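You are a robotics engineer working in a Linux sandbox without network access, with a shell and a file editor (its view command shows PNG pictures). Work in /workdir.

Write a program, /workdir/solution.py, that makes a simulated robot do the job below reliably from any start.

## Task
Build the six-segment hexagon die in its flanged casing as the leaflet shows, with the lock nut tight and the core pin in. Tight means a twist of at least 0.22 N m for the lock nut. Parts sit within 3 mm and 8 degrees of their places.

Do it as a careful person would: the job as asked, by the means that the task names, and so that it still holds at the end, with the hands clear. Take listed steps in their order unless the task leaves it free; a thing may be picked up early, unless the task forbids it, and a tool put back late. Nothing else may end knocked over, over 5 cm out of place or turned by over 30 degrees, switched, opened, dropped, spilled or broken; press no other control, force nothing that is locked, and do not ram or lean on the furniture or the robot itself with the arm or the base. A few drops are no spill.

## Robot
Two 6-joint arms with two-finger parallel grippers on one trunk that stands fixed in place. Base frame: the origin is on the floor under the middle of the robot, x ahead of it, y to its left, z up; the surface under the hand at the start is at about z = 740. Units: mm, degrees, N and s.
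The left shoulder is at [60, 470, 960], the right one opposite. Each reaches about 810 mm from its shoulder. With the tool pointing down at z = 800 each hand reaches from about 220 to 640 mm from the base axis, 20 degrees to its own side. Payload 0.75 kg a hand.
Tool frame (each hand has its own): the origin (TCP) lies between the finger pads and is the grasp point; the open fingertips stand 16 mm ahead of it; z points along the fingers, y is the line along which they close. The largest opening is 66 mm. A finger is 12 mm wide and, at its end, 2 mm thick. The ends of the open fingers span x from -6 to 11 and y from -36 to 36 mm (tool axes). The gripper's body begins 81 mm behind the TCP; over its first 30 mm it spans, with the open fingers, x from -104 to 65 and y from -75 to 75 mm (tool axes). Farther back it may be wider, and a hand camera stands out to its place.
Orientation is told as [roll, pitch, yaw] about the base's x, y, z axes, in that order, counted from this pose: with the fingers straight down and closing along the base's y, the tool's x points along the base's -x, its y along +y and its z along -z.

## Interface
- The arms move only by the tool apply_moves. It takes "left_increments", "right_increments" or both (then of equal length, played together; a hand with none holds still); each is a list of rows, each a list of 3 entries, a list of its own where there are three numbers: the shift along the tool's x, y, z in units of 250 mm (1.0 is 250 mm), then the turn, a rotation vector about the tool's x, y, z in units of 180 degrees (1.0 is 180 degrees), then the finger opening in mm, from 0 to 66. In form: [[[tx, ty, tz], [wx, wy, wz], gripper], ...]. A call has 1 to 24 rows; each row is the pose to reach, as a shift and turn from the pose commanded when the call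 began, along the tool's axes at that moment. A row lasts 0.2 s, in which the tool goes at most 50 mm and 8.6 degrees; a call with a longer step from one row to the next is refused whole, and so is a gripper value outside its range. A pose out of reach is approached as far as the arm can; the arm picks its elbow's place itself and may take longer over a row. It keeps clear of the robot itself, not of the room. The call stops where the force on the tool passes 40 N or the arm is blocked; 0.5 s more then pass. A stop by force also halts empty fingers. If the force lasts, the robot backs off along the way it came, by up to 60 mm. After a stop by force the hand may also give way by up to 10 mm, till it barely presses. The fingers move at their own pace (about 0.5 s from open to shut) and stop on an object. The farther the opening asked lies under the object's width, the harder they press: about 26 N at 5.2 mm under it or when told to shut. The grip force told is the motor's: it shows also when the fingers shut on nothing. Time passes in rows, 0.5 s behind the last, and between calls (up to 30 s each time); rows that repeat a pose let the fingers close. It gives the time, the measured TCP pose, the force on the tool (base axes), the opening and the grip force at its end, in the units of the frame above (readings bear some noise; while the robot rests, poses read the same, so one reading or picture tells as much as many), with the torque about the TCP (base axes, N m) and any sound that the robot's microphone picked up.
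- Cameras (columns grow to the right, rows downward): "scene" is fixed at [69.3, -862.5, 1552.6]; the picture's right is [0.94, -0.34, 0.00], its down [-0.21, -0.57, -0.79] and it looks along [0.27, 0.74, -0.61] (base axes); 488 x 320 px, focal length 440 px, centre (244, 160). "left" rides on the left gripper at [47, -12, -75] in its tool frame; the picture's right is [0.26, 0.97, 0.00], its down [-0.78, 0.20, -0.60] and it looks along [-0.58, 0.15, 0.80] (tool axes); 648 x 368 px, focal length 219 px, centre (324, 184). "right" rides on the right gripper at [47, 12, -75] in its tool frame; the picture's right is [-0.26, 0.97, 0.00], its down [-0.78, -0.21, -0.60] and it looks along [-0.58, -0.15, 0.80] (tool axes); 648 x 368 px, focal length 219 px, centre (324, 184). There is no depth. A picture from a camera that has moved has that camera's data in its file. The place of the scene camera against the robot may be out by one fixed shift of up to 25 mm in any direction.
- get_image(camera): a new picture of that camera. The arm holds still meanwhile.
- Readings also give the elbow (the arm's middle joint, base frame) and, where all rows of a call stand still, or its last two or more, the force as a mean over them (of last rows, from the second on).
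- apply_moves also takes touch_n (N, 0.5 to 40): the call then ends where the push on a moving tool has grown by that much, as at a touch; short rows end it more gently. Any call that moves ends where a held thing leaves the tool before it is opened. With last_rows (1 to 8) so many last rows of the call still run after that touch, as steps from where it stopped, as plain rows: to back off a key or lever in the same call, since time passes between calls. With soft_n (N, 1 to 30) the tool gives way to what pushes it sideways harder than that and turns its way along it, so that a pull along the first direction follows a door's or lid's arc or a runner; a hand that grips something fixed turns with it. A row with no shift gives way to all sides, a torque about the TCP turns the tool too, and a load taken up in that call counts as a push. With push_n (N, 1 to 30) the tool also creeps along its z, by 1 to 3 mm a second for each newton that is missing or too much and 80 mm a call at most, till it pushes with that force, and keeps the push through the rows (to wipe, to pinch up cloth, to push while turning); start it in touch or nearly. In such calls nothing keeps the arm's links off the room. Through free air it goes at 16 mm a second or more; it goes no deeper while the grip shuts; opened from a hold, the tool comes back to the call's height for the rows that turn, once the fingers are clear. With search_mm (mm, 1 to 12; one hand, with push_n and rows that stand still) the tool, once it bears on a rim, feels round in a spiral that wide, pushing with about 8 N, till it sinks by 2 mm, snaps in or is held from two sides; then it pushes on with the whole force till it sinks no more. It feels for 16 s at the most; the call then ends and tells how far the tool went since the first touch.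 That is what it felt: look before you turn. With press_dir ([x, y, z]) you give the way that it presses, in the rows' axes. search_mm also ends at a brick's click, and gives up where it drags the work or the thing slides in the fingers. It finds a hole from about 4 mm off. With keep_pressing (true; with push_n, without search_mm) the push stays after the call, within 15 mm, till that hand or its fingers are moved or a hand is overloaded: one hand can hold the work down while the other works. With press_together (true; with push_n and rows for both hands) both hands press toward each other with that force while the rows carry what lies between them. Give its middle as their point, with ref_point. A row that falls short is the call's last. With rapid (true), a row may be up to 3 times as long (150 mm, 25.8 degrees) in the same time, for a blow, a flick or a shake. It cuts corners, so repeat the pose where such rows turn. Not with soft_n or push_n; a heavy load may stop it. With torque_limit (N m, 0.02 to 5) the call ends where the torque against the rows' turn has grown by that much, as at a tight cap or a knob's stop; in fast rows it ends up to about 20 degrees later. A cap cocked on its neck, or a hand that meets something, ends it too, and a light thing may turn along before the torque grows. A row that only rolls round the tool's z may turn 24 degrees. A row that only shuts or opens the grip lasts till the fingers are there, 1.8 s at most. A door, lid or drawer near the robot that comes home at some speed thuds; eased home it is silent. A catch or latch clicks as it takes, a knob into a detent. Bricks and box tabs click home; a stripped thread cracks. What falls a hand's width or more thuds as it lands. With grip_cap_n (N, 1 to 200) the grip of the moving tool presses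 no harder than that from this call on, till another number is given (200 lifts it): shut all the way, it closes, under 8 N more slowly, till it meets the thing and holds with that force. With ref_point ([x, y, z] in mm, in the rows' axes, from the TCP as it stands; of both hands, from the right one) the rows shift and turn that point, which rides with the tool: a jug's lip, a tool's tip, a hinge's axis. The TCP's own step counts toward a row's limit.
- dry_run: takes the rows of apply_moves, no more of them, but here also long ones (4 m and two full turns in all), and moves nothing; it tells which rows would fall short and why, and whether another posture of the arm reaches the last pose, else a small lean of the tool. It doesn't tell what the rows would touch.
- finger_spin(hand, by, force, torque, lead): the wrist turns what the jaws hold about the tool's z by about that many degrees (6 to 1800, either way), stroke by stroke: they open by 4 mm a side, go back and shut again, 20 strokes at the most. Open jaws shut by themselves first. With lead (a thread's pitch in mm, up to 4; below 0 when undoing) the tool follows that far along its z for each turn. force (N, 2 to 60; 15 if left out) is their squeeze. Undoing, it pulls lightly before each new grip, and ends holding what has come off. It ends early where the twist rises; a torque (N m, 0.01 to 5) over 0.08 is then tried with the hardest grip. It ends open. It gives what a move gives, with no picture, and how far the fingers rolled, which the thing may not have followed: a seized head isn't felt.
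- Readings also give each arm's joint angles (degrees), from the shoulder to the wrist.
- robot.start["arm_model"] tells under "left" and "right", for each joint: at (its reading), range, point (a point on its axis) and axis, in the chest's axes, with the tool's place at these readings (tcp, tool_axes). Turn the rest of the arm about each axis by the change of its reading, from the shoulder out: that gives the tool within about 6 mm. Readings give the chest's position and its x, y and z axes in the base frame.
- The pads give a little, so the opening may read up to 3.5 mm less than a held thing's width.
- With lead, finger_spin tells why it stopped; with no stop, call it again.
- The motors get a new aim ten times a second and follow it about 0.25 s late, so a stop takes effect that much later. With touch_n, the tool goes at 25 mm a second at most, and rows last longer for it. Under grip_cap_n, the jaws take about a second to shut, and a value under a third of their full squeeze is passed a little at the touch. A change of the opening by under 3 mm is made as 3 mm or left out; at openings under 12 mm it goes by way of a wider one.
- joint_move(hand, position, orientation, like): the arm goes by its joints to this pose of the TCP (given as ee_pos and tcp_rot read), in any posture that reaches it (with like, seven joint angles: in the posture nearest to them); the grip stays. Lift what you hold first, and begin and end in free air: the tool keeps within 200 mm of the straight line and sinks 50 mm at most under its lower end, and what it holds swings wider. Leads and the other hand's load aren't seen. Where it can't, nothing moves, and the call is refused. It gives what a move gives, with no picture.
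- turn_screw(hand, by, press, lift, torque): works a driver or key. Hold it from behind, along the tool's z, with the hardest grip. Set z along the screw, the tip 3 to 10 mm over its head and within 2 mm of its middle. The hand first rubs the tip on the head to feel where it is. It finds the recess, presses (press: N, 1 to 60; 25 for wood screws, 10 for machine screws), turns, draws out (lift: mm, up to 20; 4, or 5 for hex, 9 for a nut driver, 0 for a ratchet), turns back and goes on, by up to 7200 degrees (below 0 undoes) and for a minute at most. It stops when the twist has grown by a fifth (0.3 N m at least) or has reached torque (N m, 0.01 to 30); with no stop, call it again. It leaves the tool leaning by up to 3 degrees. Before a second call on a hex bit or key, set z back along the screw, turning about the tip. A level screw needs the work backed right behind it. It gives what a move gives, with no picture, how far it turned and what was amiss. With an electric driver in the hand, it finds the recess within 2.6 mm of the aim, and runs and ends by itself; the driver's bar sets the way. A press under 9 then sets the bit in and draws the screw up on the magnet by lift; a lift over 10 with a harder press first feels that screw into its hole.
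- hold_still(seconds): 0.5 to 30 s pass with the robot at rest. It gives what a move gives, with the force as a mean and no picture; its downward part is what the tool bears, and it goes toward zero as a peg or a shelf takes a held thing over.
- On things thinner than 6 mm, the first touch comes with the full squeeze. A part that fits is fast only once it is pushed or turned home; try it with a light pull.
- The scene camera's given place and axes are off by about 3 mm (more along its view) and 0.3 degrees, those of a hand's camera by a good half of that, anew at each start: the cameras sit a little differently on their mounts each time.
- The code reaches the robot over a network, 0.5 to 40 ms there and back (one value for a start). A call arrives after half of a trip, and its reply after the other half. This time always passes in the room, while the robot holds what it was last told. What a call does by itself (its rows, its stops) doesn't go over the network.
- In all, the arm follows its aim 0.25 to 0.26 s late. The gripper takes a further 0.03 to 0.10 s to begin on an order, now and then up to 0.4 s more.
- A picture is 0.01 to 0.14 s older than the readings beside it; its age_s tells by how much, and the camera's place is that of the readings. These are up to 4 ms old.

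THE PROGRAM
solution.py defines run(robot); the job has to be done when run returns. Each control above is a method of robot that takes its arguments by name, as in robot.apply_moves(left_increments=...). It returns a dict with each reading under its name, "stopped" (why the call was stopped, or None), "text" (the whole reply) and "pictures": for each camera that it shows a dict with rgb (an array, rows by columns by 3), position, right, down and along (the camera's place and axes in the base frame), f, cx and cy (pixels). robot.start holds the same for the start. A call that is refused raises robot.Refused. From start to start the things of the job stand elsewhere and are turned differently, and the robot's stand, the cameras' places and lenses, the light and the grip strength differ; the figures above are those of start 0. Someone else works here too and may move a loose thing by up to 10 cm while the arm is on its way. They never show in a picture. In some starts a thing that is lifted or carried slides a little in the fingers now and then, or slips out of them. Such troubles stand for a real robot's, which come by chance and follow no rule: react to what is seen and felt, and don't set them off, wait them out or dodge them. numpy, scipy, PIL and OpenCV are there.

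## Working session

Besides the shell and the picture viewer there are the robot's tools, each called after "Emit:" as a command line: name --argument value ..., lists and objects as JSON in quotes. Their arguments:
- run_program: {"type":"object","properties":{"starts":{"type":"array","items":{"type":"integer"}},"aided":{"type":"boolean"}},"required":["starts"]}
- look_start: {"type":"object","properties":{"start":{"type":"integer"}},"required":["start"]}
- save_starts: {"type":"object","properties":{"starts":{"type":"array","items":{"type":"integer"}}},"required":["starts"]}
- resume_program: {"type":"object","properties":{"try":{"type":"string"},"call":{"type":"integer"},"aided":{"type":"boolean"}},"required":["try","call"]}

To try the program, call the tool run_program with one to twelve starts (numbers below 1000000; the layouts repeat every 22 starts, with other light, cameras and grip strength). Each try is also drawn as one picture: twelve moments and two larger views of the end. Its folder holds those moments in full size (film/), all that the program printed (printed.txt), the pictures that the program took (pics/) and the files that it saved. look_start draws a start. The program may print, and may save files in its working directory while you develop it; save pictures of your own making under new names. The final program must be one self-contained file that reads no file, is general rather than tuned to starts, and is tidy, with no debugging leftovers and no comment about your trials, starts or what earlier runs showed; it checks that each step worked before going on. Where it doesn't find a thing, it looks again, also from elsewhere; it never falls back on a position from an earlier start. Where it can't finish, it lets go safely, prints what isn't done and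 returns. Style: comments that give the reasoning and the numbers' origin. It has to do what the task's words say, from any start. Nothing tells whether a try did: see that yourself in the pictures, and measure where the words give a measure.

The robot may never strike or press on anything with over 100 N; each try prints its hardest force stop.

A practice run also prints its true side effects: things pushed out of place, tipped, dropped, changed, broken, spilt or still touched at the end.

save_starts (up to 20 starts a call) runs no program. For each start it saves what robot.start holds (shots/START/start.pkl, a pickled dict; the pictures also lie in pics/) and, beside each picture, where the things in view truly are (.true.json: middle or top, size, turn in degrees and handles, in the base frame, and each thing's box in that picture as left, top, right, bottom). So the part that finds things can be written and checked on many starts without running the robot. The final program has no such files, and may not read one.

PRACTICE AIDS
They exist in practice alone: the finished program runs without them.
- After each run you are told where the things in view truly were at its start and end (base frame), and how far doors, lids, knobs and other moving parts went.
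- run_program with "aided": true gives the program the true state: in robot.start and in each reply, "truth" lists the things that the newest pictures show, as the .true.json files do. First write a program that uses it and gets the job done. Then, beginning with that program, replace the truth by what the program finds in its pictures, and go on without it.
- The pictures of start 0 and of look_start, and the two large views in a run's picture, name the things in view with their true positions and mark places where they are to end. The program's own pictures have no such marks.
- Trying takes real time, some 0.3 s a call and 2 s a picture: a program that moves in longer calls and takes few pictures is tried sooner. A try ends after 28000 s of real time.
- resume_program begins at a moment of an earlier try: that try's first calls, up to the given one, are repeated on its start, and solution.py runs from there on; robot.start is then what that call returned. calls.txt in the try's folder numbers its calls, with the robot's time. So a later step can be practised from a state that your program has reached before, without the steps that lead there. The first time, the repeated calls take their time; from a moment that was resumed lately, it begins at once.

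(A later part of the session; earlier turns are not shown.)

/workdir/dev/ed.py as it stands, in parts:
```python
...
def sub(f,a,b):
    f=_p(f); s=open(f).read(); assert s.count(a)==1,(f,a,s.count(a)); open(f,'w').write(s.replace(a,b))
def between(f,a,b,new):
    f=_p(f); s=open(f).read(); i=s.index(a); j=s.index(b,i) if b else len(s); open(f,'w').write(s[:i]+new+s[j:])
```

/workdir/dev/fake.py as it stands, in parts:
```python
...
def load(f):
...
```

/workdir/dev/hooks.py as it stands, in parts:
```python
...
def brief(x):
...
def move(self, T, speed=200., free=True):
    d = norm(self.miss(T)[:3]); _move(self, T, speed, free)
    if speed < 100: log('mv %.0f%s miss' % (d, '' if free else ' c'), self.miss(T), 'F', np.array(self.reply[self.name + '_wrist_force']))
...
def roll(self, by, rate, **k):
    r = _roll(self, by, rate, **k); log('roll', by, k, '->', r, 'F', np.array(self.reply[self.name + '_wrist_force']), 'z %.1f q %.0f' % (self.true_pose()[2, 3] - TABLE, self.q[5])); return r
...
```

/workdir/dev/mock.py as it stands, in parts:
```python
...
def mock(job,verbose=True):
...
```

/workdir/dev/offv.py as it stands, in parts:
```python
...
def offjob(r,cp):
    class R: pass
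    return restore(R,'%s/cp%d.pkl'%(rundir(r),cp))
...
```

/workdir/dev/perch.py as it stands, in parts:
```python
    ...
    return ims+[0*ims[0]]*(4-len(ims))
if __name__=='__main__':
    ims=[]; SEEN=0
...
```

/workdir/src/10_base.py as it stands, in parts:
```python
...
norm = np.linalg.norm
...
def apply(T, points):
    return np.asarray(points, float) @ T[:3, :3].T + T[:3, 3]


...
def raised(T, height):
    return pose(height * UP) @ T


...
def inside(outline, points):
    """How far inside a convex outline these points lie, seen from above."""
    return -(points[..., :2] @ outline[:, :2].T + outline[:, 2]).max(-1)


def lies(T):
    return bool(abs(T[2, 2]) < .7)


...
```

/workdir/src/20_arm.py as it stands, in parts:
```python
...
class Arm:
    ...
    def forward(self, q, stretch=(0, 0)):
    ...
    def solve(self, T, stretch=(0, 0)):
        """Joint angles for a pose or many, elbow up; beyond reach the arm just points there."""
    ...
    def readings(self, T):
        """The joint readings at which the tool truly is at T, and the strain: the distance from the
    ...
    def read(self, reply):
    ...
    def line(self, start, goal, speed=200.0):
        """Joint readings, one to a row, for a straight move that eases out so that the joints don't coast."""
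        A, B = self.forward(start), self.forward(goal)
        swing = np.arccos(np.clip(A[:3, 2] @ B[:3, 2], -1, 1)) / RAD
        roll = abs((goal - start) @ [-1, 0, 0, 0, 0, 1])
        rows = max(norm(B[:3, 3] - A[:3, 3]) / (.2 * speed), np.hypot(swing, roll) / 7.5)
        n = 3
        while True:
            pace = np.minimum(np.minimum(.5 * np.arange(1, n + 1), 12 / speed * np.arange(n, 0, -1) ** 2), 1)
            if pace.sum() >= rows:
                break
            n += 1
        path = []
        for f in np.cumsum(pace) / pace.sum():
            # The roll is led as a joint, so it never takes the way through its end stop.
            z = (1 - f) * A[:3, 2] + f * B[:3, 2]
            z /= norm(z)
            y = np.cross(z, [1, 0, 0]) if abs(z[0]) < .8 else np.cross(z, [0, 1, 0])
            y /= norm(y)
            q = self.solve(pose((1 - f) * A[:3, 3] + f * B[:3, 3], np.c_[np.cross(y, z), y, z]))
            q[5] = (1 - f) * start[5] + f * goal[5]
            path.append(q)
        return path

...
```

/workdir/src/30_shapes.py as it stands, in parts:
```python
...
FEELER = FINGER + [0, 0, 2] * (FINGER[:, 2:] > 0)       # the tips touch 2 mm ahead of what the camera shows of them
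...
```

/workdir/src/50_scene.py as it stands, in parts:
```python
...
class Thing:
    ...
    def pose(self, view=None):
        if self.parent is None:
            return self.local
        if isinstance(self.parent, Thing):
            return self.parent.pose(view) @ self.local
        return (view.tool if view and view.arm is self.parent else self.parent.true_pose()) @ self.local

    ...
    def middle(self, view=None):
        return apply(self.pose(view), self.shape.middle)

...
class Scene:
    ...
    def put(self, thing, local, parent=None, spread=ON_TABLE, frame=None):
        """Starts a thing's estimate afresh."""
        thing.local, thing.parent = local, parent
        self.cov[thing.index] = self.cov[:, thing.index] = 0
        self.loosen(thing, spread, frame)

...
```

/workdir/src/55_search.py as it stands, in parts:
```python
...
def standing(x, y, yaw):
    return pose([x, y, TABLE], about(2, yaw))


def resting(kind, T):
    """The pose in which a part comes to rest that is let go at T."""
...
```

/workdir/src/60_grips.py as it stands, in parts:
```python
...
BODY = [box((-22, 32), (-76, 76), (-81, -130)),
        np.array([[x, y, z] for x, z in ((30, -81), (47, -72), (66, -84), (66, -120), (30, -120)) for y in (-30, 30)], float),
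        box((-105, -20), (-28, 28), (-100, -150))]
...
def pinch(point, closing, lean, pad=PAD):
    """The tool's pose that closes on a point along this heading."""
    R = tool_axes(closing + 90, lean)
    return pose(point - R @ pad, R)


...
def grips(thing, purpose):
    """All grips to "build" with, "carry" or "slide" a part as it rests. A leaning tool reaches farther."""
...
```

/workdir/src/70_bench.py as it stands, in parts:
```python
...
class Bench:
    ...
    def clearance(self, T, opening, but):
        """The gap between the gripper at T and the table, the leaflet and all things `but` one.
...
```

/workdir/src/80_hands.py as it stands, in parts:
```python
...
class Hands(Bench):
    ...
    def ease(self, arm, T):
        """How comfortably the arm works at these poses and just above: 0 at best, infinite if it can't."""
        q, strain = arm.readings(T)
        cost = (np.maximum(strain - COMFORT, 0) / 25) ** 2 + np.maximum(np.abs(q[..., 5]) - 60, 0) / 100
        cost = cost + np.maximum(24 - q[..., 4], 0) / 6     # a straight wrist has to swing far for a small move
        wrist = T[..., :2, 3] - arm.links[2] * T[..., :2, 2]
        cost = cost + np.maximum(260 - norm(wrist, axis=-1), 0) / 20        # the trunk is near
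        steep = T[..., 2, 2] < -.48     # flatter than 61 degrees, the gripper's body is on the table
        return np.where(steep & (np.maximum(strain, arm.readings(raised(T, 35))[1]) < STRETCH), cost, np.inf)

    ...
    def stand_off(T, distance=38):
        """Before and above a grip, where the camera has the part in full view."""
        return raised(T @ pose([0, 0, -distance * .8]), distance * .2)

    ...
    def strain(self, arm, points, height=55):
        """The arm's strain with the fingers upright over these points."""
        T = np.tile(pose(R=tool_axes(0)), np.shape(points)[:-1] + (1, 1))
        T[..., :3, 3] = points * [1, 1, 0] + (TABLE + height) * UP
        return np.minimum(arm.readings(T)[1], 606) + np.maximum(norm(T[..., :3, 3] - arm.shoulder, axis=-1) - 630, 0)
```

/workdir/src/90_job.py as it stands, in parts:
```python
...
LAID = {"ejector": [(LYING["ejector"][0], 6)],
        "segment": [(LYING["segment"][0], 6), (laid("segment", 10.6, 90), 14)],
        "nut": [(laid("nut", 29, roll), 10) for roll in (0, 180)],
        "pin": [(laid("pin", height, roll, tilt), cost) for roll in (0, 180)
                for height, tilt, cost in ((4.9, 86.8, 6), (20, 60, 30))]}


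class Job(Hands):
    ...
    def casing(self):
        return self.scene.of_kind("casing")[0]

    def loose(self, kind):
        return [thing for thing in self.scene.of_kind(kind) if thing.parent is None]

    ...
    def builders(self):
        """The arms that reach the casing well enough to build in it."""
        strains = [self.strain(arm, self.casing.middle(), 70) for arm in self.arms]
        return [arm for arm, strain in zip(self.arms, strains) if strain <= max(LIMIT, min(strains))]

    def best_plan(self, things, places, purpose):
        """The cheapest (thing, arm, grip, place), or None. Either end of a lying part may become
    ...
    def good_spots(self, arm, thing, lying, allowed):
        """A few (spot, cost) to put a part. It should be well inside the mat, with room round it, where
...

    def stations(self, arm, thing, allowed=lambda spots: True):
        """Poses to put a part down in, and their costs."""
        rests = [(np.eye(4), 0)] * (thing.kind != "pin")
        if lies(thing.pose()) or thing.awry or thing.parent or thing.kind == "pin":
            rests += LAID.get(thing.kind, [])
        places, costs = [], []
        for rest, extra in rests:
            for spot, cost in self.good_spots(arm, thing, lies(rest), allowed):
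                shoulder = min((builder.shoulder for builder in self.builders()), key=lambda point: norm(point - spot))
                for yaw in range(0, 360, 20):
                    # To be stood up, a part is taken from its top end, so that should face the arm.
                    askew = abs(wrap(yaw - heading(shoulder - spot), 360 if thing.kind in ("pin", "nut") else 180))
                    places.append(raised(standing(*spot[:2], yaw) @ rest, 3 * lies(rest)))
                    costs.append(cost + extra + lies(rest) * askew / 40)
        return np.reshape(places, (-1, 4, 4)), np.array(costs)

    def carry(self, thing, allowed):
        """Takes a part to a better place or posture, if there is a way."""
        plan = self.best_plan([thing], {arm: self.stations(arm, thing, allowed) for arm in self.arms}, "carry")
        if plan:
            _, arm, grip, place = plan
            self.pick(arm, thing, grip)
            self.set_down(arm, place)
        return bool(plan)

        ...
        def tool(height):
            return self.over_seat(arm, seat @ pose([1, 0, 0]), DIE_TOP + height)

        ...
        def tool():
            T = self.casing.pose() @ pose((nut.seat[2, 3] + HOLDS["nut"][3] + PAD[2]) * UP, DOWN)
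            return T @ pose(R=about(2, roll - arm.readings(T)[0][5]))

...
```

```bash
cd /workdir && cat dev/t63.py; echo ------; cat dev/mock.py; echo ------; cat dev/offv.py; echo -----; cat dev/drops.py; echo ----; cat dev/build.sh; ls dev; nproc
```

```text
exec(open('/workdir/dev/mock.py').read())
job=offjob('031_start63',595); mock(job); t=job.loose('segment')[0]
_,arm,grip,place=job.best_plan([t], {arm: job.stations(arm, t) for arm in job.arms}, "carry")
T=t.pose()@grip.tool; goto(arm,T); print(brief(grip),T[:3,2],arm.q,'->',(place@grip.tool)[:3,2],arm.joints_for(place@grip.tool)); arm.grip=0; job.attach(arm,t,grip); arm.move(raised(T,28),50)
_c=job.clearance; job.clearance=lambda *a:(lambda g:(g<=12 and print('clear',round(g,1),a[0][:3,3],a[0][:3,2]),g)[1])(_c(*a))
job.travel(arm,raised(place,15)@grip.tool)
------
# an ideal arm for offline tests of motion
exec(open('/workdir/dev/offv.py').read())
def mock(job,verbose=True):
    def send(self,aims,_send=Arm.send):
        def play(rows,**o):
            last=np.eye(4)
            for i,r in enumerate(rows):
                T=step_pose(np.r_[np.array(r[0])*250,np.array(r[1])*180]); s=pose_step(inverse(last)@T); last=T
                if norm(s[:3])>50 or norm(s[3:])>8.6: print('REFUSED row',i+1,norm(s[:3]),norm(s[3:]))
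            return dict(stopped=None,text='')
        self.play=play; A=np.array(aims)
        if verbose: print('  send',len(aims),'to',self.true_pose(A[-1]+self.sag(A[-1]))[:3,3],'q',A[-1],'min q4 %.0f'%A[:,4].min(),'max step',np.abs(np.diff(np.r_[[self.aim],A],axis=0)).max(0))
        _send(self,aims); self.q=self.aim+self.sag(self.aim)
    Arm.send=send
def goto(arm,T): arm.q=arm.joints_for(T); arm.aim=arm.q-arm.sag(arm.q)
------
# offline: job at a checkpoint, and views by number from a run's pictures
exec(open('/workdir/dev/lib.py').read())
exec(open('/workdir/dev/hooks.py').read()); Dev.out=sys.stdout; Dev.quiet=True
def rundir(r): return glob.glob('/workdir/runs/%s*'%r)[0]
def offjob(r,cp):
    class R: pass
    return restore(R,'%s/cp%d.pkl'%(rundir(r),cp))
def offviews(job,r,ns,opening=66):
    d=rundir(r)+'/pics/'; fs=sorted([f for f in os.listdir(d) if f.endswith('png') and not f.startswith('000')],key=lambda f:int(f.split('_')[0]))
    st=pickle.load(open(rundir(r)+'/survey.pkl','rb'))[0]
    class R: start=st
    out=[]
    for n in ns:
        f=fs[n-1]; name=f[:-4].split('_')[1]; arm=[a for a in job.arms if a.name==name][0]; j=json.load(open(d+f[:-3]+'json')); j['rgb']=cv2.imread(d+f)[:,:,::-1].copy()
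        q0=arm.q; arm.q=arm.solve(camera_pose(j)@inverse(Arm(R,name).mount)); arm.opening=opening; v=View(arm,j); v.no=n; out.append(v); arm.q=q0
    return out
def show(job,views,things,centre,z=2.5,h=70,cols=4):
    ims=[]
    for v in views:
        c=v.pixels(apply(inverse(v.T),centre)); x,y=(np.clip(c,h,v.size-h)-h).astype(int)
        im=cv2.resize((255*(v.rgb[y:y+2*h,x:x+2*h,::-1]/255.)**.8).astype(np.uint8),None,fx=z,fy=z,interpolation=cv2.INTER_CUBIC)
        for t in things:
            for u in (job.scene.project(v,t,*job.scene.in_sight(v,t))[0]-[x,y]+.5)*z-.5: cv2.circle(im,(int(round(u[0])),int(round(u[1]))),0,(0,0,255),-1)
        ims.append(im)
    cv2.imwrite('/workdir/v/a.png',montage(ims,cols))
-----
class Inj: plan = None; left = 5; P_EARLY = .12; P_OVER = .14; W = {'segment': .25, 'ejector': .8, 'ring': 2, 'nut': 2, 'pin': 2.2}
_attach = Hands.attach
def attach(self, arm, thing, grip):
    _attach(self, arm, thing, grip)
    u = Inj.rng.random() / Inj.W[thing.kind]; Inj.plan = None
    if Inj.left > 0 and u < Inj.P_EARLY: Inj.plan = ('t', Dev.clock + Inj.rng.uniform(1, 5.5))
    elif Inj.left > 0 and u < Inj.P_EARLY + Inj.P_OVER: Inj.plan = ('c', Inj.rng.uniform(5, 45))
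Hands.attach = attach
_play = Arm.play
def play(self, rows, **o):
    k = None
    if Inj.plan and self.held and not o and rows[0][2] < 5:
        if Inj.plan[0] == 't': k = max(int((Inj.plan[1] - Dev.clock) / .2), 0)
        else:
            T = self.true_pose(); c = Dev.job.casing.middle()
            d = [norm((apply(T @ step_pose(np.r_[np.array(r[0]) * 250, np.array(r[1]) * 180]) @ self.held.local, self.held.shape.middle) - c)[:2]) for r in rows]
            k = next((i for i, x in enumerate(d) if x < Inj.plan[1]), 99)
    if k is None or k >= len(rows): return _play(self, rows, **o)
    Inj.plan = None; Inj.left -= 1; w = min(self.width + 8, 66)
    rows = rows[:k] + [[r[0], r[1], w] for r in (rows[k:] + [rows[-1]] * 2)[:2]]
    _play(self, rows); _play(self, [[[0, 0, 0], [0, 0, 0], 0.]] * 4)
    log('DROP', brief(self.held), 'casing', Dev.job.casing.middle(), 'open %.1f' % self.opening)
    self.reply = dict(self.reply, stopped='dropped'); return self.reply
Arm.play = play
def EXTRA(job):
    Inj.rng = np.random.default_rng(int(job.robot.start['pictures']['left']['rgb'].sum()) + Dev.calls)
    job.run()
----
#!/bin/bash
# build.sh [checkpoint] [extra file]
cd /workdir; cat src/*.py dev/hooks.py > solution.py
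[ -n "$1" ] && [ "$1" != - ] && echo "RESUME='$1'" >> solution.py
[ -n "$2" ] && cat $2 >> solution.py
python3 -m py_compile solution.py
all12.sh
an1.py
an10.py
an11.py
an12.py
an13.py
an14.py
an15.py
an16.py
an17.py
an18.py
an2.py
an20.py
an22.py
an3.py
an4.py
an5.py
an6.py
an7.py
an8.py
an9.py
base0.py
base1.py
bias.py
blob0.py
build.sh
cal1.pkl
crop.py
dims.py
drops.py
ed.py
exp1.py
exp2.py
fake.py
hooks.py
kin.py
layouts.py
lg.sh
lib.py
mock.py
mont.py
offv.py
ov.py
p40.py
p41.py
p42.py
perch.py
plot.py
slips.py
sum.sh
t46.py
t46b.py
t57.py
t63.py
tgb.py
vis0.py
x1.py
x2.py
x3.py
x30.py
x31.py
x32.py
2
```

```bash
cd /workdir && cat dev/hooks.py 2>/dev/null | head -150; cat dev/sum.sh dev/lg.sh; cat dev/ed.py; python3 - <<'E'
import pickle
s=pickle.load(open('shots/0/start.pkl','rb')) if __import__('os').path.exists('shots/0/start.pkl') else None
if s: print(s['arm_model']['right']['range'], s['arm_model']['left']['range'])
E
```

```text
# ======================= dev hooks
import pickle, os, time, traceback, functools
np.set_printoptions(precision=1, suppress=True, linewidth=200, floatmode='fixed')
class Dev: calls = 0; n = 0; depth = 0; out = None; job = None; t0 = time.time()
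def log(*a):
    a = [x if isinstance(x, str) else str(x) for x in a]
    print('%4d %4.0fs' % (Dev.calls, Dev.clock), ' ' * Dev.depth, *a, file=Dev.out, flush=True)
Dev.wait = {}; Dev.cnt = {}; Dev.clock = 0; Dev.truth = None
class Spy:
    def __init__(s, r): s.r = r; s.start = r.start; s.Refused = r.Refused
    def __getattr__(s, k):
        f = getattr(s.r, k)
        def g(**kw):
            Dev.calls += 1
            if time.time() - Dev.t0 > 3000: raise RuntimeError('dev time cap')
            t = time.time(); rep = f(**kw); Dev.wait[k] = Dev.wait.get(k, 0) + time.time() - t; Dev.cnt[k] = Dev.cnt.get(k, 0) + 1
            Dev.clock = rep.get('clock', Dev.clock); Dev.truth = rep.get('truth')
            if rep.get('stopped') and 'left the tool' in rep['stopped']: log('SLIP at', *[(a.true_pose()[:3, 3], a.held.kind) for a in Dev.job.arms if a.held], rep['left_ee_pos'], rep['right_ee_pos'])
            if rep.get('stopped') or k in ('finger_spin',) or any(w in rep['text'] for w in ('thud', 'click', 'crack', 'short by', 'sound')): log('!!', k, ' | '.join(l for l in rep['text'].split('\n') if not l.startswith(('left_', 'right_', 'chest', 'clock')))[:500])
            return rep
        return g
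def brief(x):
    if isinstance(x, Arm): return x.name
    if isinstance(x, Thing): return '%s@%s' % (x.kind, x.middle())
    if isinstance(x, Grip): return 'grip(lean %d w %.0f)' % (np.degrees(np.arccos(np.clip(-x.tool[2, 2], -1, 1))) + .5, x.width)
    if isinstance(x, np.ndarray) and x.shape == (4, 4): return '%s y%.0f' % (x[:3, 3], heading(x[:3, 0]))
    if isinstance(x, (tuple, list)): return '(' + ','.join(brief(y) for y in x[:3]) + ')'
    if isinstance(x, View): return 'v%d' % x.no
    if callable(x) or isinstance(x, dict): return ""
    if isinstance(x, float): return '%.2f' % x
    return str(x)
def traced(cls, name, after=None):
    f = getattr(cls, name)
    @functools.wraps(f)
    def g(self, *a, **k):
        log('>', name, *[brief(x) for x in a]); Dev.depth += 1
        try: r = f(self, *a, **k)
        except Trouble as e: log('TROUBLE', e); raise
        finally: Dev.depth -= 1
        if r is not None or after: log('<', name, brief(r), after(self, *a) if after else '')
        return r
    setattr(cls, name, g)
_look = Bench.look
def look(self, arm):
    v = _look(self, arm); Dev.n += 1; v.no = Dev.n; return v
Bench.look = look
_adjust = Scene.adjust
def adjust(self, views, things, *a, **kw):
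    before = [(t.local.copy()) for t in things]; tool = [v.tool.copy() for v in views]
    _adjust(self, views, things, *a, **kw)
    if not Dev.quiet: report(self, views, things, before, tool)
Dev.quiet = False
_track = Scene.track
def track(self, views, thing, *a, **kw):
    things = [t for t in self.things if norm(t.middle() - thing.middle()) < 150]; before = [(t.local.copy()) for t in things]; tool = [v.tool.copy() for v in views]
    Dev.quiet = True; r = _track(self, views, thing, *a, **kw); Dev.quiet = False
    report(self, views, things, before, tool); return r
Scene.track = track
def report(self, views, things, before, tool):
    if len(views) > 3 and len(things) < 3: return
    sup = [self.support(views, t) if len(views) < 4 and (isinstance(t.parent, Arm) or t.parent is None and norm(t.middle() - views[-1].tool[:3, 3]) < 110) else 0 for t in things]
    msg = ' '.join('%s %.2f d%.1f' % (t.kind[:3] + ('*' if isinstance(t.parent, Arm) else ''), s, norm(apply(t.local, t.shape.hull) - apply(b, t.shape.hull), axis=1).max()) for t, b, s in zip(things, before, sup) if s > 0)
    log('adj v%d' % views[-1].no, 'tool', pose_step(inverse(tool[-1]) @ views[-1].tool), msg)
    if len(views) <= 3:
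        for v in views:
            if v.arm.held: log('   held', pose_step(pose(-PAD) @ v.arm.held.local @ pose(R=np.diag([1, -1, -1]))), 'open %.1f' % v.opening)
            if getattr(Dev, 'truth', None) and (v.arm.held or any(isinstance(t.parent, Thing) for t in things)):
                tr = Dev.truth['things'] if isinstance(Dev.truth, dict) else Dev.truth
                c = [t for t in tr if t['name'] == 'flanged casing']
                if c and len(things) > 1:
                    off = self.of_kind('casing')[0].middle() - c[0]['centre']; msg = ''
                    for t in things:
                        if isinstance(t.parent, Arm) or t.parent is not None and not v.arm.held and t is self.things[-1]:
                            k = [u for u in tr if u['name'].endswith(t.kind)]
                            if k: u = min(k, key=lambda u: norm(u['centre'] + off - t.middle(v))); msg += ' %s z%d t%d%s' % (t.kind[:3], u['centre'][2], u['tilt'], (t.middle(v) - off - u['centre']))
                    log('   truth', msg)
            pickle.dump(dict(rgb=v.rgb, f=v.f, c=v.centre, T=v.T, tool=v.tool, opening=v.opening, mount=v.arm.mount, things=[(t.kind, t.pose(v), type(t.parent).__name__) for t in self.things]), open('v%03d.pkl' % v.no, 'wb'))
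Scene.adjust = adjust
_move = Arm.move
def move(self, T, speed=200., free=True):
    d = norm(self.miss(T)[:3]); _move(self, T, speed, free)
    if speed < 100: log('mv %.0f%s miss' % (d, '' if free else ' c'), self.miss(T), 'F', np.array(self.reply[self.name + '_wrist_force']))
Arm.move = move
_fingers = Arm.fingers
def fingers(self, o):
    _fingers(self, o); log('fingers %.0f -> %.1f' % (o, self.opening), self.reply[self.name + '_grasp_force'])
Arm.fingers = fingers
for n in 'survey inspect search confirm forget find_casing find_perched'.split(): traced(Bench, n)
for n in 'pick set_down slide'.split(): traced(Hands, n)
for n in 'place_casing slide_die shift build insert let_go screw feel tighten grip_nut free_hand seek fell_on drag shows_in_seat'.split(): traced(Job, n)
traced(Job, 'sink', lambda s, arm, T, *a: arm.miss(T))
_survey = Bench.survey
def survey(self, shift=0):
    views = _survey(self, shift)
    if self.mat is None:
        pickle.dump((self.robot.start, [(v.arm.name, '', dict(rgb=v.rgb, f=v.f, cx=v.centre[0] + .5, cy=v.centre[1] + .5), v.q, v.opening) for v in views]), open('survey.pkl', 'wb'))
    return views
Bench.survey = survey
def tr(name):
    t = Dev.truth['things'] if isinstance(Dev.truth, dict) else Dev.truth
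    return [(*map(int, u['centre']), int(u['yaw']), u['tilt']) for u in t or [] if u['name'].endswith(name)]
def checkpoint(job):
    for a in job.arms: a.robot = None; a.reply = {k: v for k, v in a.reply.items() if k != 'pictures'}
    r = job.robot; job.robot = None; sh = [t.shape for t in job.scene.things]
    state = dict(arms=[{k: v for k, v in a.__dict__.items() if k != 'held'} for a in job.arms], cov=job.scene.cov, busy=[a.name for a in job.busy], n=Dev.n, calls=Dev.calls,
                 things=[(t.kind, t.local, t.index, t.parent is not None, t.seat, t.perched) for t in job.scene.things], rest={k: v for k, v in job.__dict__.items() if k not in ('arms', 'scene', 'busy', 'robot', 'get_bearings')})
    pickle.dump(state, open('cp%d.pkl' % Dev.calls, 'wb')); log('CHECKPOINT', Dev.calls, 'slack', *['%.2f' % x for a in job.arms for x in a.slack])
    job.robot = r
    for a in job.arms: a.robot = r
def restore(robot, path):
    st = pickle.load(open(os.path.join('/workdir', path), 'rb')); job = Job.__new__(Job); job.__dict__.update(st['rest']); job.robot = robot; job.arms = []
    for d in st['arms']:
        a = Arm.__new__(Arm); a.__dict__.update(d); a.robot = robot; a.held = None; job.arms.append(a)
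    job.scene = Scene(job.arms); job.scene.cov = st['cov']; job.busy = {a for a in job.arms if a.name in st['busy']}
    job.__dict__.setdefault('lost', []); job.__dict__.setdefault('surveys', 0); job.__dict__.setdefault('misses', []); job.__dict__.setdefault('idle', [.07]); job.__dict__.setdefault('twist', 0); job.__dict__.setdefault('mirages', [])
    for k, l, i, p, *seat in st['things']:
        t = Thing(k, l, p); t.index = i; job.scene.things.append(t)
        if p and not seat:
            R = about(2, round(heading(l[:3, 0]) / 60) * 60); seat = [pose(SEATS[k] * UP + R[:, 0] * SEGMENT_SEAT * (k == 'segment'), R)]
        t.seat = seat[0] if seat else None; t.perched = bool(seat[1:] and seat[1])
    for t in job.scene.things: t.parent = job.casing if t.parent else None
    Dev.n = st['n']; Dev.calls = st['calls']
    return job
_build = Job.build
_step = Job.step
def step(self, troubles):
    if not any(a.held for a in self.arms): checkpoint(self)
    if not getattr(Dev, 'listed', 0): Dev.listed = 1; log('things', *[brief(t) for t in self.scene.things])
    return _step(self, troubles)
Job.step = step
_roll = Arm.roll
def roll(self, by, rate, **k):
    r = _roll(self, by, rate, **k); log('roll', by, k, '->', r, 'F', np.array(self.reply[self.name + '_wrist_force']), 'z %.1f q %.0f' % (self.true_pose()[2, 3] - TABLE, self.q[5])); return r
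Arm.roll = roll
_leave = Job.leave_nut
def leave(self, arm, nut, turned):
    _leave(self, arm, nut, turned); log('nut at %.1f' % nut.seat[2, 3], *([tr('lock nut'), tr('casing')] if Dev.truth else []))
Job.leave_nut = leave
_perched = Bench.find_perched
def find_perched(self, kind, base, likely):
    _p = globals()['perches']; S = []; _s = self.scene.support
    def p(views, shape, known):
        pickle.dump(dict(kind=kind, truth=Dev.truth, likely=likely, things=[(t.kind, t.pose(), isinstance(t.parent, Thing), t is base) for t in self.scene.things if not isinstance(t.parent, Arm)],
            views=[dict(rgb=v.rgb, f=v.f, c=v.centre, T=v.T, tool=v.tool, opening=v.opening, mount=v.arm.mount) for v in views]), open('perch%d.pkl' % Dev.calls, 'wb'))
        S.append(views); return _p(views, shape, known)
    globals()['perches'] = p; Dev.quiet = True
    try: t = _perched(self, kind, base, likely)
    finally: globals()['perches'] = _p; Dev.quiet = False
#!/bin/bash
# sum.sh RUN [from] [to]: outline of a log
f=$(ls -d /workdir/runs/$1*|head -1)/log.txt
awk -v a=${2:-0} -v b=${3:-99999} '($1+0>=a && $1+0<=b) || $1!~/^[0-9]+$/' $f | grep -E "TROUBLE|SLIP|DROP|PERCH|Error|File|> (pick|slide|seek|free_h|fell|find_perched|drag|inspect|forget|set_down|tighten|screw|rescue)" | sed -e 's/  */ /g' -e 's/\[ /[/g' -e 's/^ \([0-9]*\) [0-9]*s/\1/' -e 's/\.[0-9]\([] ]\)/\1/g' -e 's/grip(lean/(/' | cut -c1-${W:-100} | uniq
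#!/bin/bash
# lg.sh RUN [from call] [to call] [grep -v pattern]: compact log
f=$(ls -d /workdir/runs/$1*|head -1)/log.txt
awk -v a=${2:-0} -v b=${3:-99999} '($1+0>=a && $1+0<=b) || $1!~/^[0-9]+$/' $f | grep -v -E -e "${4:-confirm|fingers|mv [0-9]* miss|CHECKP}" -e '^ *[~^]+ *$' | sed -e 's/  */ /g' -e 's/\[ /[/g' -e 's/^ \([0-9]*\) [0-9]*s/\1/' | cut -c1-${W:-160}
def _p(f): return '/workdir/'+f if '/' in f else '/workdir/src/%s.py'%f
def sub(f,a,b):
    f=_p(f); s=open(f).read(); assert s.count(a)==1,(f,a,s.count(a)); open(f,'w').write(s.replace(a,b))
def between(f,a,b,new):
    f=_p(f); s=open(f).read(); i=s.index(a); j=s.index(b,i) if b else len(s); open(f,'w').write(s[:i]+new+s[j:])
[[-175.0, 175.0], [-104.0, 70.0], [0.0, 0.0], [2.0, 178.0], [-175.0, 175.0], [-105.0, 126.0], [-175.0, 175.0]] [[-175.0, 175.0], [-104.0, 70.0], [0.0, 0.0], [2.0, 178.0], [-175.0, 175.0], [-105.0, 126.0], [-175.0, 175.0]]
```

```bash
cd /workdir && cp -r src src_bak4 && python3 - <<'E'
exec(open('dev/ed.py').read())
between('20_arm','        rows = max(norm(B[:3, 3] - A[:3, 3]) / (.2 * speed)','    def move(self','''        rows = max(norm(B[:3, 3] - A[:3, 3]) / (.2 * speed), np.hypot(swing, roll) / 7.5, abs(goal[3] - start[3]) / 10)
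        n = 3
        while True:
            pace = np.minimum(np.minimum(.5 * np.arange(1, n + 1), 12 / speed * np.arange(n, 0, -1) ** 2), 1)
            if pace.sum() >= rows:
                break
            n += 1
        shares = (np.cumsum(pace) / pace.sum())[:, None]
        points, fingers = ((1 - shares) * A[:3, k] + shares * B[:3, k] for k in (3, 2))
        path, by_joints = [], (1 - shares) * start + shares * goal
        for p, z, q in zip(points, fingers / norm(fingers, axis=1)[:, None], by_joints):
            # The roll is led as a joint, so it never takes the way through its end stop.
            y = np.cross(z, [1, 0, 0]) if abs(z[0]) < .8 else np.cross(z, [0, 1, 0])
            y /= norm(y)
            path.append(np.r_[self.solve(pose(p, np.c_[np.cross(y, z), y, z]))[:5], q[5]])
        if np.abs(np.diff([q[3] for q in [start] + path])).max() < 22:
            return path
        # On that way the wrist would come straight and flip over, so all its joints are led as such.
        return [np.r_[least_squares(lambda x: self.forward(np.r_[x, q[3:]])[:3, 3] - p, q[:3]).x, q[3:]]
                for p, q in zip(points, by_joints)]

''')
sub('80_hands',"        cost = cost + np.maximum(24 - q[..., 4], 0) / 6     # a straight wrist has to swing far for a small move\n",
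"        cost = cost + np.maximum(24 - q[..., 4], 0) / 6     # a straight wrist has to swing far for a small move\n        cost = cost + np.maximum(np.abs(q[..., 3]) - 90, 0) / 30\n")
E
OMP_NUM_THREADS=1 python3 dev/t63.py 2>&1 | cut -c1-200 | head -30
```

```text
grip(lean 45 w 21) [ 0.5  0.4 -0.7] [  53.1   33.3  124.7 -158.3   25.5  165.6] -> [-0.4  0.6 -0.7] [  30.1   41.3  102.1   57.1   56.4   44.2]
  send 7 to [ 363.6 -122.3  787.8] q [  53.0   27.1  125.4 -153.7   21.6  160.5] min q4 21 max step [ 0.0  1.5  0.4  1.3  1.1  1.3]
 595    0s  mv 28 miss [ 0.1  0.2  0.2  0.0 -0.0  0.0] F [ 0.6  1.0 -0.6]
  send 5 to [ 363.5 -122.5  805.5] q [  53.0   23.9  125.6 -149.4   19.1  155.9] min q4 19 max step [ 0.0  2.4  0.5  2.1  1.4  2.6]
  send 25 to [ 354.9 -140.2  810.5] q [  30.1   33.7  102.8   54.0   59.4   49.7] min q4 20 max step [ 3.5  1.2  2.7  9.7  1.9  5.1]
  send 6 to [ 354.8 -140.2  780.3] q [  30.1   38.0  102.4   56.1   57.3   45.9] min q4 57 max step [ 0.0  2.0  0.4  1.0  1.0  1.8]
```

```bash
cd /workdir && python3 - <<'E'
exec(open('dev/ed.py').read())
between('90_job','    def stations(self','    def carry(self','''    def prospects(self, thing, frames):
        """What it will cost to stand up a part that lies in one of these frames, with its top end along x.
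        It has to be pinched across, by a tool that leans towards that end as far as the table allows."""
        point = np.array([thing.shape.height / 2 - 8, 0, 6])
        tools = frames[:, None] @ np.array([pinch(point, 90, 45), pinch(point, -90, -35)])
        arms = self.builders() if thing.kind == "pin" else self.arms
        costs = np.min([np.maximum(self.ease(arm, tools), self.ease(arm, self.stand_off(tools))) for arm in arms], axis=0)
        for i, k in np.argwhere(costs < NO_PROSPECT):
            costs[i, k] += max(10 - self.clearance(tools[i, k], 25, thing), 0)
        return np.minimum(costs.min(1, initial=np.inf), NO_PROSPECT)

    def stations(self, arm, thing, allowed=lambda spots: True):
        """Poses to put a part down in, and their costs."""
        places, costs, yaws = [], [], np.arange(0, 360, 20)
        for spot, cost in self.good_spots(arm, thing, False, allowed) if thing.kind != "pin" else []:
            places += [standing(*spot[:2], yaw) for yaw in yaws]
            costs += [cost] * len(yaws)
        if thing.kind in LAID and (lies(thing.pose()) or thing.awry or thing.parent or thing.kind == "pin"):
            for spot, cost in self.good_spots(arm, thing, True, allowed):
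                frames = np.array([standing(*spot[:2], yaw) for yaw in yaws])
                ahead = self.prospects(thing, frames)
                if thing.kind not in ("pin", "nut"):        # either end may be the top
                    ahead = np.minimum(ahead, np.roll(ahead, len(yaws) // 2))
                for rest, extra in LAID[thing.kind]:
                    places += list(raised(frames @ rest, 3))
                    costs += list(cost + extra + ahead)
        return np.reshape(places, (-1, 4, 4)), np.array(costs)

''')
sub('90_job','''                for height, tilt, cost in ((4.9, 86.8, 6), (20, 60, 30))]}
''','''                for height, tilt, cost in ((4.9, 86.8, 6), (20, 60, 30))]}
NO_PROSPECT = 10.0                  # the further cost where it could not be stood up from there either
''')
E
cat > dev/t60.py <<'E'
exec(open('/workdir/dev/mock.py').read())
import time
def chain(job,kind,n=6):
    for i in range(n):
        t0=time.time()
        seats=np.array([job.casing.pose()@s for s in job.seats(kind)])
        things=sorted(job.loose(kind),key=lambda t:not lies(t.local))[:1]
        p=job.best_plan(things,dict.fromkeys(job.builders(),(seats,np.zeros(len(seats)))),'build')
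        if p: print('  BUILD',brief(p),'%.1fs'%(time.time()-t0)); return i
        t=things[0]
        p=job.best_plan([t],{a:job.stations(a,t) for a in job.arms},'carry')
        if not p: print('  none',brief(t)); return None
        print('  carry',brief(p),'->',brief(p[3]),'zz %.1f'%p[3][2,2],'%.1fs'%(time.time()-t0))
        job.scene.put(t,resting(kind,p[3]))
if __name__=='__main__':
    job=offjob(sys.argv[1],int(sys.argv[2])); chain(job,sys.argv[3])
E
ls runs/031_start60/cp*.pkl | tr '\n' ' ' | sed 's/runs.031_start60.//g'; echo; export OMP_NUM_THREADS=1; python3 dev/t60.py 031_start60 581 pin; python3 dev/t60.py 031_start61 623 pin;  python3 dev/t60.py 031_start63 595 segment
```

```text
cp1000.pkl cp1022.pkl cp1041.pkl cp1077.pkl cp1101.pkl cp1123.pkl cp1145.pkl cp1168.pkl cp1190.pkl cp1211.pkl cp1233.pkl cp125.pkl cp1252.pkl cp1275.pkl cp1295.pkl cp1318.pkl cp1341.pkl cp1365.pkl cp1387.pkl cp1409.pkl cp1431.pkl cp1455.pkl cp1476.pkl cp1498.pkl cp157.pkl cp189.pkl cp221.pkl cp262.pkl cp288.pkl cp320.pkl cp346.pkl cp379.pkl cp400.pkl cp427.pkl cp495.pkl cp532.pkl cp559.pkl cp581.pkl cp601.pkl cp623.pkl cp643.pkl cp66.pkl cp676.pkl cp698.pkl cp733.pkl cp754.pkl cp786.pkl cp808.pkl cp829.pkl cp852.pkl cp874.pkl cp896.pkl cp918.pkl cp940.pkl cp95.pkl cp959.pkl cp980.pkl 
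  carry (pin@[ 396.3  147.3  744.9],left,grip(lean 87 w 12)) -> [ 440.9  124.0  746.1] y180 zz 0.1 0.2s
  carry (pin@[ 408.0  124.0  744.9],left,grip(lean 87 w 12)) -> [ 421.2  126.8  746.1] y140 zz 0.1 0.2s
  carry (pin@[ 396.0  148.0  744.9],left,grip(lean 87 w 12)) -> [ 440.9  124.0  746.1] y180 zz 0.1 0.2s
  carry (pin@[ 408.0  124.0  744.9],left,grip(lean 87 w 12)) -> [ 421.2  126.8  746.1] y140 zz 0.1 0.2s
  carry (pin@[ 396.0  148.0  744.9],left,grip(lean 87 w 12)) -> [ 440.9  124.0  746.1] y180 zz 0.1 0.2s
  carry (pin@[ 408.0  124.0  744.9],left,grip(lean 87 w 12)) -> [ 421.2  126.8  746.1] y140 zz 0.1 0.2s
  none pin@[ 574.5  171.3  744.9]
  carry (segment@[ 372.5 -114.8  746.0],right,grip(lean 45 w 21)) -> [ 348.0 -128.0  740.0] y-60 zz 1.0 0.4s
  BUILD (segment@[ 348.0 -128.0  754.0],right,grip(lean 0 w 12)) 0.0s
```

```bash
cd /workdir && cat > dev/t60b.py <<'E'
exec(open('/workdir/dev/mock.py').read())
job=offjob('031_start60',581); t=job.loose('pin')[0]
print([brief(x) for x in job.scene.things if x.parent is None],[a.name for a in job.builders()], [job.strain(a,job.casing.middle(),70) for a in job.arms])
yaws=np.arange(0,360,20)
for arm in job.arms:
  for spot,c in job.good_spots(arm,t,True,lambda s:True)[:4]:
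    print(arm.name,spot,round(c,1),job.prospects(t,np.array([standing(*spot[:2],y) for y in yaws])))
seats=np.array([job.casing.pose()@s for s in job.seats('pin')])
for g in grips(t,'build'):
    if g.tool[2,2]<-.45:
        T=t.pose()@g.tool
        for a in job.builders(): print(a.name,brief(g),T[:3,2],'take',job.ease(a,T),job.ease(a,job.stand_off(T)),a.readings(T),'put %.1f'%job.ease(a,seats@g.tool).min(),'clear %.1f'%job.clearance(T,g.opening,t))
E
OMP_NUM_THREADS=1 python3 dev/t60b.py 2>&1 | cut -c1-220 | head -40
```

```text
['casing@[ 429.8  285.0  757.1]', 'block@[474.6 -71.1 753.2]', 'pin@[ 396.3  147.3  744.9]'] ['left'] [np.float64(416.4475705979207), np.float64(829.8983288852868)]
left [ 408.0  124.0  740.0] 0.6 [ 10.0  10.0  10.0  10.0  10.0  10.0  10.0  10.0  10.0  10.0  10.0  10.0  10.0  10.0  10.0  10.0  10.0  10.0]
left [ 432.0  124.0  740.0] 1.1 [ 10.0  10.0  10.0  10.0  10.0  10.0  10.0  10.0  10.0  10.0  10.0  10.0  10.0  10.0  10.0  10.0  10.0  10.0]
left [ 396.0  100.0  740.0] 1.4 [ 10.0  10.0  10.0  10.0  10.0  10.0  10.0  10.0  10.0  10.0  10.0  10.0  10.0  10.0  10.0  10.0  10.0  10.0]
left [ 456.0  136.0  740.0] 1.5 [ 10.0  10.0  10.0  10.0  10.0  10.0  10.0  10.0  10.0  10.0  10.0  10.0  10.0  10.0  10.0  10.0  10.0  10.0]
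right [ 384.0   28.0  740.0] 6.2 [ 10.0  10.0  10.0  10.0  10.0  10.0  10.0  10.0  10.0  10.0  10.0  10.0  10.0  10.0  10.0  10.0  10.0  10.0]
right [ 396.0   52.0  740.0] 6.6 [ 10.0  10.0  10.0  10.0  10.0  10.0  10.0  10.0  10.0  10.0  10.0  10.0  10.0  10.0  10.0  10.0  10.0  10.0]
right [ 372.0    4.0  740.0] 7.0 [ 10.0  10.0  10.0  10.0  10.0  10.0  10.0  10.0  10.0  10.0  10.0  10.0  10.0  10.0  10.0  10.0  10.0  10.0]
right [ 396.0   76.0  740.0] 7.1 [ 10.0  10.0  10.0  10.0  10.0  10.0  10.0  10.0  10.0  10.0  10.0  10.0  10.0  10.0  10.0  10.0  10.0  10.0]
left grip(lean 62 w 12) [ 0.3 -0.3 -0.9] take inf inf (array([-43.8,  28.5, 119.4,  12.4,   5.9, -20.1]), array( inf)) put inf clear 19.1
left grip(lean 57 w 12) [ 0.4 -0.3 -0.9] take inf inf (array([ -44.0,   28.2,  123.1,  115.5,    1.2, -123.4]), array( inf)) put 0.0 clear -1.1
left grip(lean 52 w 12) [ 0.4 -0.4 -0.8] take inf inf (array([ -44.2,   28.5,  126.4,  161.6,    8.8, -169.6]), array( inf)) put 0.0 clear -10.1
left grip(lean 47 w 12) [ 0.5 -0.4 -0.8] take inf inf (array([ -44.4,   29.4,  129.4,  167.4,   17.4, -175.7]), array( inf)) put 0.0 clear -19.5
left grip(lean 42 w 12) [ 0.5 -0.5 -0.7] take inf inf (array([ -44.6,   30.9,  131.9,  169.4,   26.4, -178.0]), array( inf)) put 0.0 clear -29.2
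left grip(lean 37 w 12) [ 0.6 -0.5 -0.6] take inf inf (array([ -44.9,   33.1,  134.0,  170.4,   35.5, -179.3]), array( inf)) put 0.0 clear -39.2
left grip(lean 32 w 12) [ 0.6 -0.5 -0.6] take inf inf (array([ -45.1,   35.8,  135.5,  170.9,   44.6, -180.2]), array( inf)) put 0.0 clear -49.3
left grip(lean 32 w 12) [ 0.6 -0.5 -0.6] take inf inf (array([-44.7,  37.4, 136.0, 172.5,  47.1,  -1.2]), array( inf)) put 0.4 clear -78.2
left grip(lean 37 w 12) [ 0.6 -0.5 -0.6] take inf inf (array([-44.5,  34.4, 134.8, 172.3,  38.0,  -0.7]), array( inf)) put 0.6 clear -64.5
left grip(lean 42 w 12) [ 0.5 -0.5 -0.7] take inf inf (array([-44.3,  31.9, 133.0, 171.8,  28.8,   0.0]), array( inf)) put 0.7 clear -50.8
left grip(lean 47 w 12) [ 0.5 -0.4 -0.8] take inf inf (array([-44.1,  30.1, 130.7, 170.9,  19.8,   1.2]), array( inf)) put 0.7 clear -37.1
left grip(lean 52 w 12) [ 0.4 -0.4 -0.8] take inf inf (array([-43.9,  28.9, 127.9, 168.3,  10.9,   3.9]), array( inf)) put 0.8 clear -23.7
left grip(lean 57 w 12) [ 0.4 -0.3 -0.9] take inf inf (array([-43.7,  28.3, 124.8, 154.0,   2.4,  18.4]), array( inf)) put 0.8 clear -10.5
left grip(lean 62 w 12) [ 0.3 -0.3 -0.9] take inf inf (array([-43.5,  28.3, 121.3,  10.2,   3.6, 162.3]), array( inf)) put inf clear 2.3
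```

```bash
cd /workdir && cat >> dev/t60b.py <<'E'
print('-----')
for p in [(300,200),(330,200),(360,200),(400,200),(500,200),(600,200),(300,100),(300,0),(400,-100),(400,330)]: print(p,'%.0f'%inside(job.mat,np.array(p,float)),end='; ')
for cl,l in ((90,45),(-90,-35),(90,35),(90,40)):
    T=standing(408,124,0)@pinch(np.array([25,0,6.]),cl,l); print(cl,l,T[:3,2],T[:3,0],'body z',apply(T,np.concatenate(BODY))[:,2].min()-740,'finger z',apply(T,FEELER)[:,2].min()-740,job.clearance(T,25,t))
E
OMP_NUM_THREADS=1 python3 dev/t60b.py 2>&1 | cut -c1-220 | sed -n '/-----/,$p'
```

```text
-----
(300, 200) -23; (330, 200) 7; (360, 200) 37; (400, 200) 77; (500, 200) 107; (600, 200) 106; (300, 100) -22; (300, 0) -21; (400, -100) 79; (400, 330) -22; 90 45 [-0.7  0.0 -0.7] [ 0.7 -0.0 -0.7] body z 29.688077169749363 
-90 -35 [-0.6  0.0 -0.8] [-0.8  0.0  0.6] body z 35.511985616278594 finger z -1.520563790107417 0
90 35 [-0.6  0.0 -0.8] [ 0.8 -0.0 -0.6] body z 48.79006897980287 finger z -1.8073520082830328 0
90 40 [-0.6  0.0 -0.8] [ 0.8 -0.0 -0.6] body z 39.3660409340132 finger z -1.82253039048976 0
```

```bash
cd /workdir && python3 - <<'E'
exec(open('dev/ed.py').read())
sub('90_job','point = np.array([thing.shape.height / 2 - 8, 0, 6])','point = np.array([thing.shape.height / 2 - 8, 0, 9])')
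E
export OMP_NUM_THREADS=1; python3 dev/t60b.py 2>&1 | cut -c1-220 | sed -n 2,5p; python3 dev/t60.py 031_start60 581 pin; python3 dev/t60.py 031_start63 595 segment
```

```text
left [ 408.0  124.0  740.0] 0.6 [ 10.0   1.0   0.0   5.4  10.0  10.0  10.0  10.0  10.0  10.0  10.0  10.0   0.0  10.0  10.0  10.0  10.0  10.0]
left [ 432.0  124.0  740.0] 1.1 [ 10.0  10.0   0.0   0.0  10.0  10.0   2.2  10.0  10.0  10.0  10.0   0.7   0.1  10.0  10.0  10.0  10.0  10.0]
left [ 396.0  100.0  740.0] 1.4 [ 10.0   1.1   0.0   3.8  10.0   1.8  10.0  10.0  10.0  10.0  10.0  10.0   1.7  10.0  10.0  10.0  10.0  10.0]
left [ 456.0  136.0  740.0] 1.5 [ 10.0  10.0   0.3   0.9  10.0  10.0  10.0  10.0   2.0   0.7   0.7   0.0   0.2  10.0  10.0  10.0  10.0  10.0]
  carry (pin@[ 396.3  147.3  744.9],left,grip(lean 87 w 12)) -> [ 382.8  102.8  746.1] y40 zz 0.1 0.5s
  BUILD (pin@[ 408.0  124.0  744.9],left,grip(lean 57 w 12)) 0.0s
  carry (segment@[ 372.5 -114.8  746.0],right,grip(lean 45 w 21)) -> [ 348.0 -128.0  740.0] y-60 zz 1.0 1.0s
  BUILD (segment@[ 348.0 -128.0  754.0],right,grip(lean 0 w 12)) 0.0s
```

```bash
cd /workdir && python3 - <<'E'
exec(open('dev/ed.py').read())
sub('90_job','''                ahead = self.prospects(thing, frames)
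''','''                ahead = self.prospects(thing, frames)
                ahead = (np.roll(ahead, -1) + 3 * ahead + np.roll(ahead, 1)) / 5      # it may roll a little
''')
E
cat > dev/t61.py <<'E'
exec(open('/workdir/dev/mock.py').read())
job=offjob('031_start61',623); t=job.loose('pin')[0]
print([brief(x) for x in job.scene.things if x.parent is None],[a.name for a in job.builders()], t.pose()[:3,2], brief(job.leaflet))
for g in grips(t,'slide'):
    T=t.pose()@g.tool
    for a in job.arms:
        if a.readings(T)[1]<606: print(a.name,brief(g),T[:3,2],T[:3,0],'take %.1f %.1f'%(job.ease(a,T),job.ease(a,job.stand_off(T))),'strain %.0f'%a.readings(T)[1],'clear %.1f'%job.clearance(T,g.opening,t))
E
OMP_NUM_THREADS=1 python3 dev/t61.py 2>&1 | cut -c1-220 | head -40
```

```text
['casing@[ 546.3  223.1  757.3]', 'block@[438.0 -91.9 753.1]', 'pin@[ 574.5  171.3  744.9]'] ['left'] [-1.0  0.2  0.1] [ 658.0  184.0  740.0] y3
left grip(lean 92 w 12) [-0.1  0.0 -1.0] [-1.0  0.2  0.1] take 2.0 inf strain 590 clear -9.4
left grip(lean 87 w 12) [-0.0  0.0 -1.0] [-1.0  0.2 -0.0] take 0.5 0.6 strain 573 clear -9.6
left grip(lean 82 w 12) [ 0.1 -0.0 -1.0] [-1.0  0.2 -0.1] take 0.0 0.0 strain 555 clear -9.6
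left grip(lean 77 w 12) [ 0.2 -0.0 -1.0] [-1.0  0.2 -0.2] take 0.0 0.0 strain 538 clear -9.3
left grip(lean 72 w 12) [ 0.3 -0.1 -1.0] [-0.9  0.2 -0.3] take 0.0 0.0 strain 521 clear -9.2
left grip(lean 67 w 12) [ 0.3 -0.1 -0.9] [-0.9  0.2 -0.3] take 0.0 0.0 strain 505 clear -10.2
left grip(lean 62 w 12) [ 0.4 -0.1 -0.9] [-0.9  0.2 -0.4] take 0.0 0.0 strain 489 clear -10.2
left grip(lean 57 w 12) [ 0.5 -0.1 -0.9] [-0.8  0.2 -0.5] take 0.4 0.1 strain 474 clear -10.4
left grip(lean 52 w 12) [ 0.6 -0.1 -0.8] [-0.8  0.2 -0.6] take 1.3 1.0 strain 461 clear -12.5
left grip(lean 47 w 12) [ 0.6 -0.1 -0.8] [-0.7  0.2 -0.6] take 1.9 1.7 strain 448 clear -13.4
left grip(lean 42 w 12) [ 0.7 -0.2 -0.7] [-0.7  0.2 -0.7] take 2.3 2.0 strain 437 clear -13.4
left grip(lean 37 w 12) [ 0.7 -0.2 -0.6] [-0.6  0.1 -0.8] take 2.2 2.0 strain 428 clear -13.0
left grip(lean 32 w 12) [ 0.8 -0.2 -0.6] [-0.6  0.1 -0.8] take 2.3 2.2 strain 420 clear -12.1
left grip(lean 32 w 12) [ 0.8 -0.2 -0.6] [ 0.6 -0.1  0.8] take 1.4 1.4 strain 418 clear -16.2
left grip(lean 37 w 12) [ 0.7 -0.2 -0.6] [ 0.6 -0.1  0.8] take 1.3 1.2 strain 425 clear -2.5
left grip(lean 42 w 12) [ 0.7 -0.2 -0.7] [ 0.7 -0.2  0.7] take 1.7 1.5 strain 433 clear -13.6
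left grip(lean 47 w 12) [ 0.6 -0.1 -0.8] [ 0.7 -0.2  0.6] take 1.9 1.8 strain 444 clear -13.7
left grip(lean 52 w 12) [ 0.6 -0.1 -0.8] [ 0.8 -0.2  0.6] take 1.9 1.7 strain 456 clear -13.3
left grip(lean 57 w 12) [ 0.5 -0.1 -0.9] [ 0.8 -0.2  0.5] take 1.3 1.0 strain 469 clear -12.5
left grip(lean 62 w 12) [ 0.4 -0.1 -0.9] [ 0.9 -0.2  0.4] take 0.9 0.9 strain 483 clear -11.1
left grip(lean 67 w 12) [ 0.3 -0.1 -0.9] [ 0.9 -0.2  0.3] take 0.9 0.9 strain 499 clear -10.2
left grip(lean 72 w 12) [ 0.3 -0.1 -1.0] [ 0.9 -0.2  0.3] take 1.0 1.0 strain 515 clear -10.1
left grip(lean 77 w 12) [ 0.2 -0.0 -1.0] [ 1.0 -0.2  0.2] take 1.0 1.0 strain 532 clear -9.7
left grip(lean 82 w 12) [ 0.1 -0.0 -1.0] [ 1.0 -0.2  0.1] take 1.0 1.0 strain 549 clear -9.6
left grip(lean 87 w 12) [-0.0  0.0 -1.0] [ 1.0 -0.2  0.0] take 1.2 1.3 strain 566 clear -9.6
left grip(lean 92 w 12) [-0.1  0.0 -1.0] [ 1.0 -0.2 -0.1] take 2.4 2.7 strain 584 clear -9.4
```

```bash
cd /workdir && dev/lg.sh 031_start64 395 520 'fingers|mv [0-9]* miss|CHECKP' | cut -c1-130 | head -70; echo; grep -n "confirm" -A2 runs/031_start67/log.txt | grep -E "ring" | tail -5 | cut -c1-150
```

```text
408 PERCH segment on casing None [(320, -5, 776, -160, 0), (344, 4, 776, 21, 0), (342, -9, 776, -40, 0), (334, 12, 776, 80, 0), (4
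408 < fell_on False 
408 > survey 25
464 < survey (v86,v87,v88) 
464 > search segment (v86,v87,v88) [200.0 -440.0] [720.0 520.0]
464 adj v103 tool [0.1 1.1 0.0 0.2 -0.1 0.1] 
464 > inspect (v86,v87,v88) segment@[469.2 -316.7 746.0]
464 > inspect (v86,v87,v88) segment@[355.0 -315.8 746.0]
464 > inspect (v86,v87,v88) segment@[451.6 -316.7 746.0]
464 > inspect (v86,v87,v88) segment@[444.1 433.4 746.0]
475 > confirm (v104,v105,v106) segment@[442.9 431.8 746.0]
475 adj v106 tool [0.0 0.2 -1.4 -0.2 0.1 -0.0] seg 0.48 d1.2
475 < confirm 0.48 
475 < search True 
475 > build segment
475 > shift (segment@[443.1 432.1 746.0])
475 > drag segment@[443.1 432.1 746.0] 
475 < drag False 
475 TROUBLE no way to take hold of the segment
475 TROUBLE no way to take hold of the segment
475 > build segment
475 > shift (segment@[443.1 432.1 746.0])
475 > drag segment@[443.1 432.1 746.0] 
475 < drag False 
475 TROUBLE no way to take hold of the segment
475 TROUBLE no way to take hold of the segment
475 > build segment
475 > shift (segment@[443.1 432.1 746.0])
475 > drag segment@[443.1 432.1 746.0] 
475 < drag False 
475 TROUBLE no way to take hold of the segment
475 TROUBLE no way to take hold of the segment
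475 > build segment
475 > shift (segment@[443.1 432.1 746.0])
475 > drag segment@[443.1 432.1 746.0] 
475 < drag False 
475 TROUBLE no way to take hold of the segment
475 TROUBLE no way to take hold of the segment
475 > build segment
475 > shift (segment@[443.1 432.1 746.0])
475 > drag segment@[443.1 432.1 746.0] 
475 < drag False 
475 TROUBLE no way to take hold of the segment
475 TROUBLE no way to take hold of the segment
475 > build segment
475 > shift (segment@[443.1 432.1 746.0])
475 > drag segment@[443.1 432.1 746.0] 
475 < drag False 
475 TROUBLE no way to take hold of the segment
475 TROUBLE no way to take hold of the segment

413: 359  597s    > confirm (v68) ring@[ 304.4 -109.8  748.0]
418: 361  599s    > confirm (v69) ring@[ 305.0 -109.3  748.0]
458: 393  653s     > confirm (v74,v75,v76) ring@[195.7  -3.7 764.5]
464- 393  653s    > inspect (v71,v72,v73) ring@[197.6 -95.9 764.5]
477: 474  827s     > confirm (v99,v100,v101) ring@[407.2 508.5 748.0]
```

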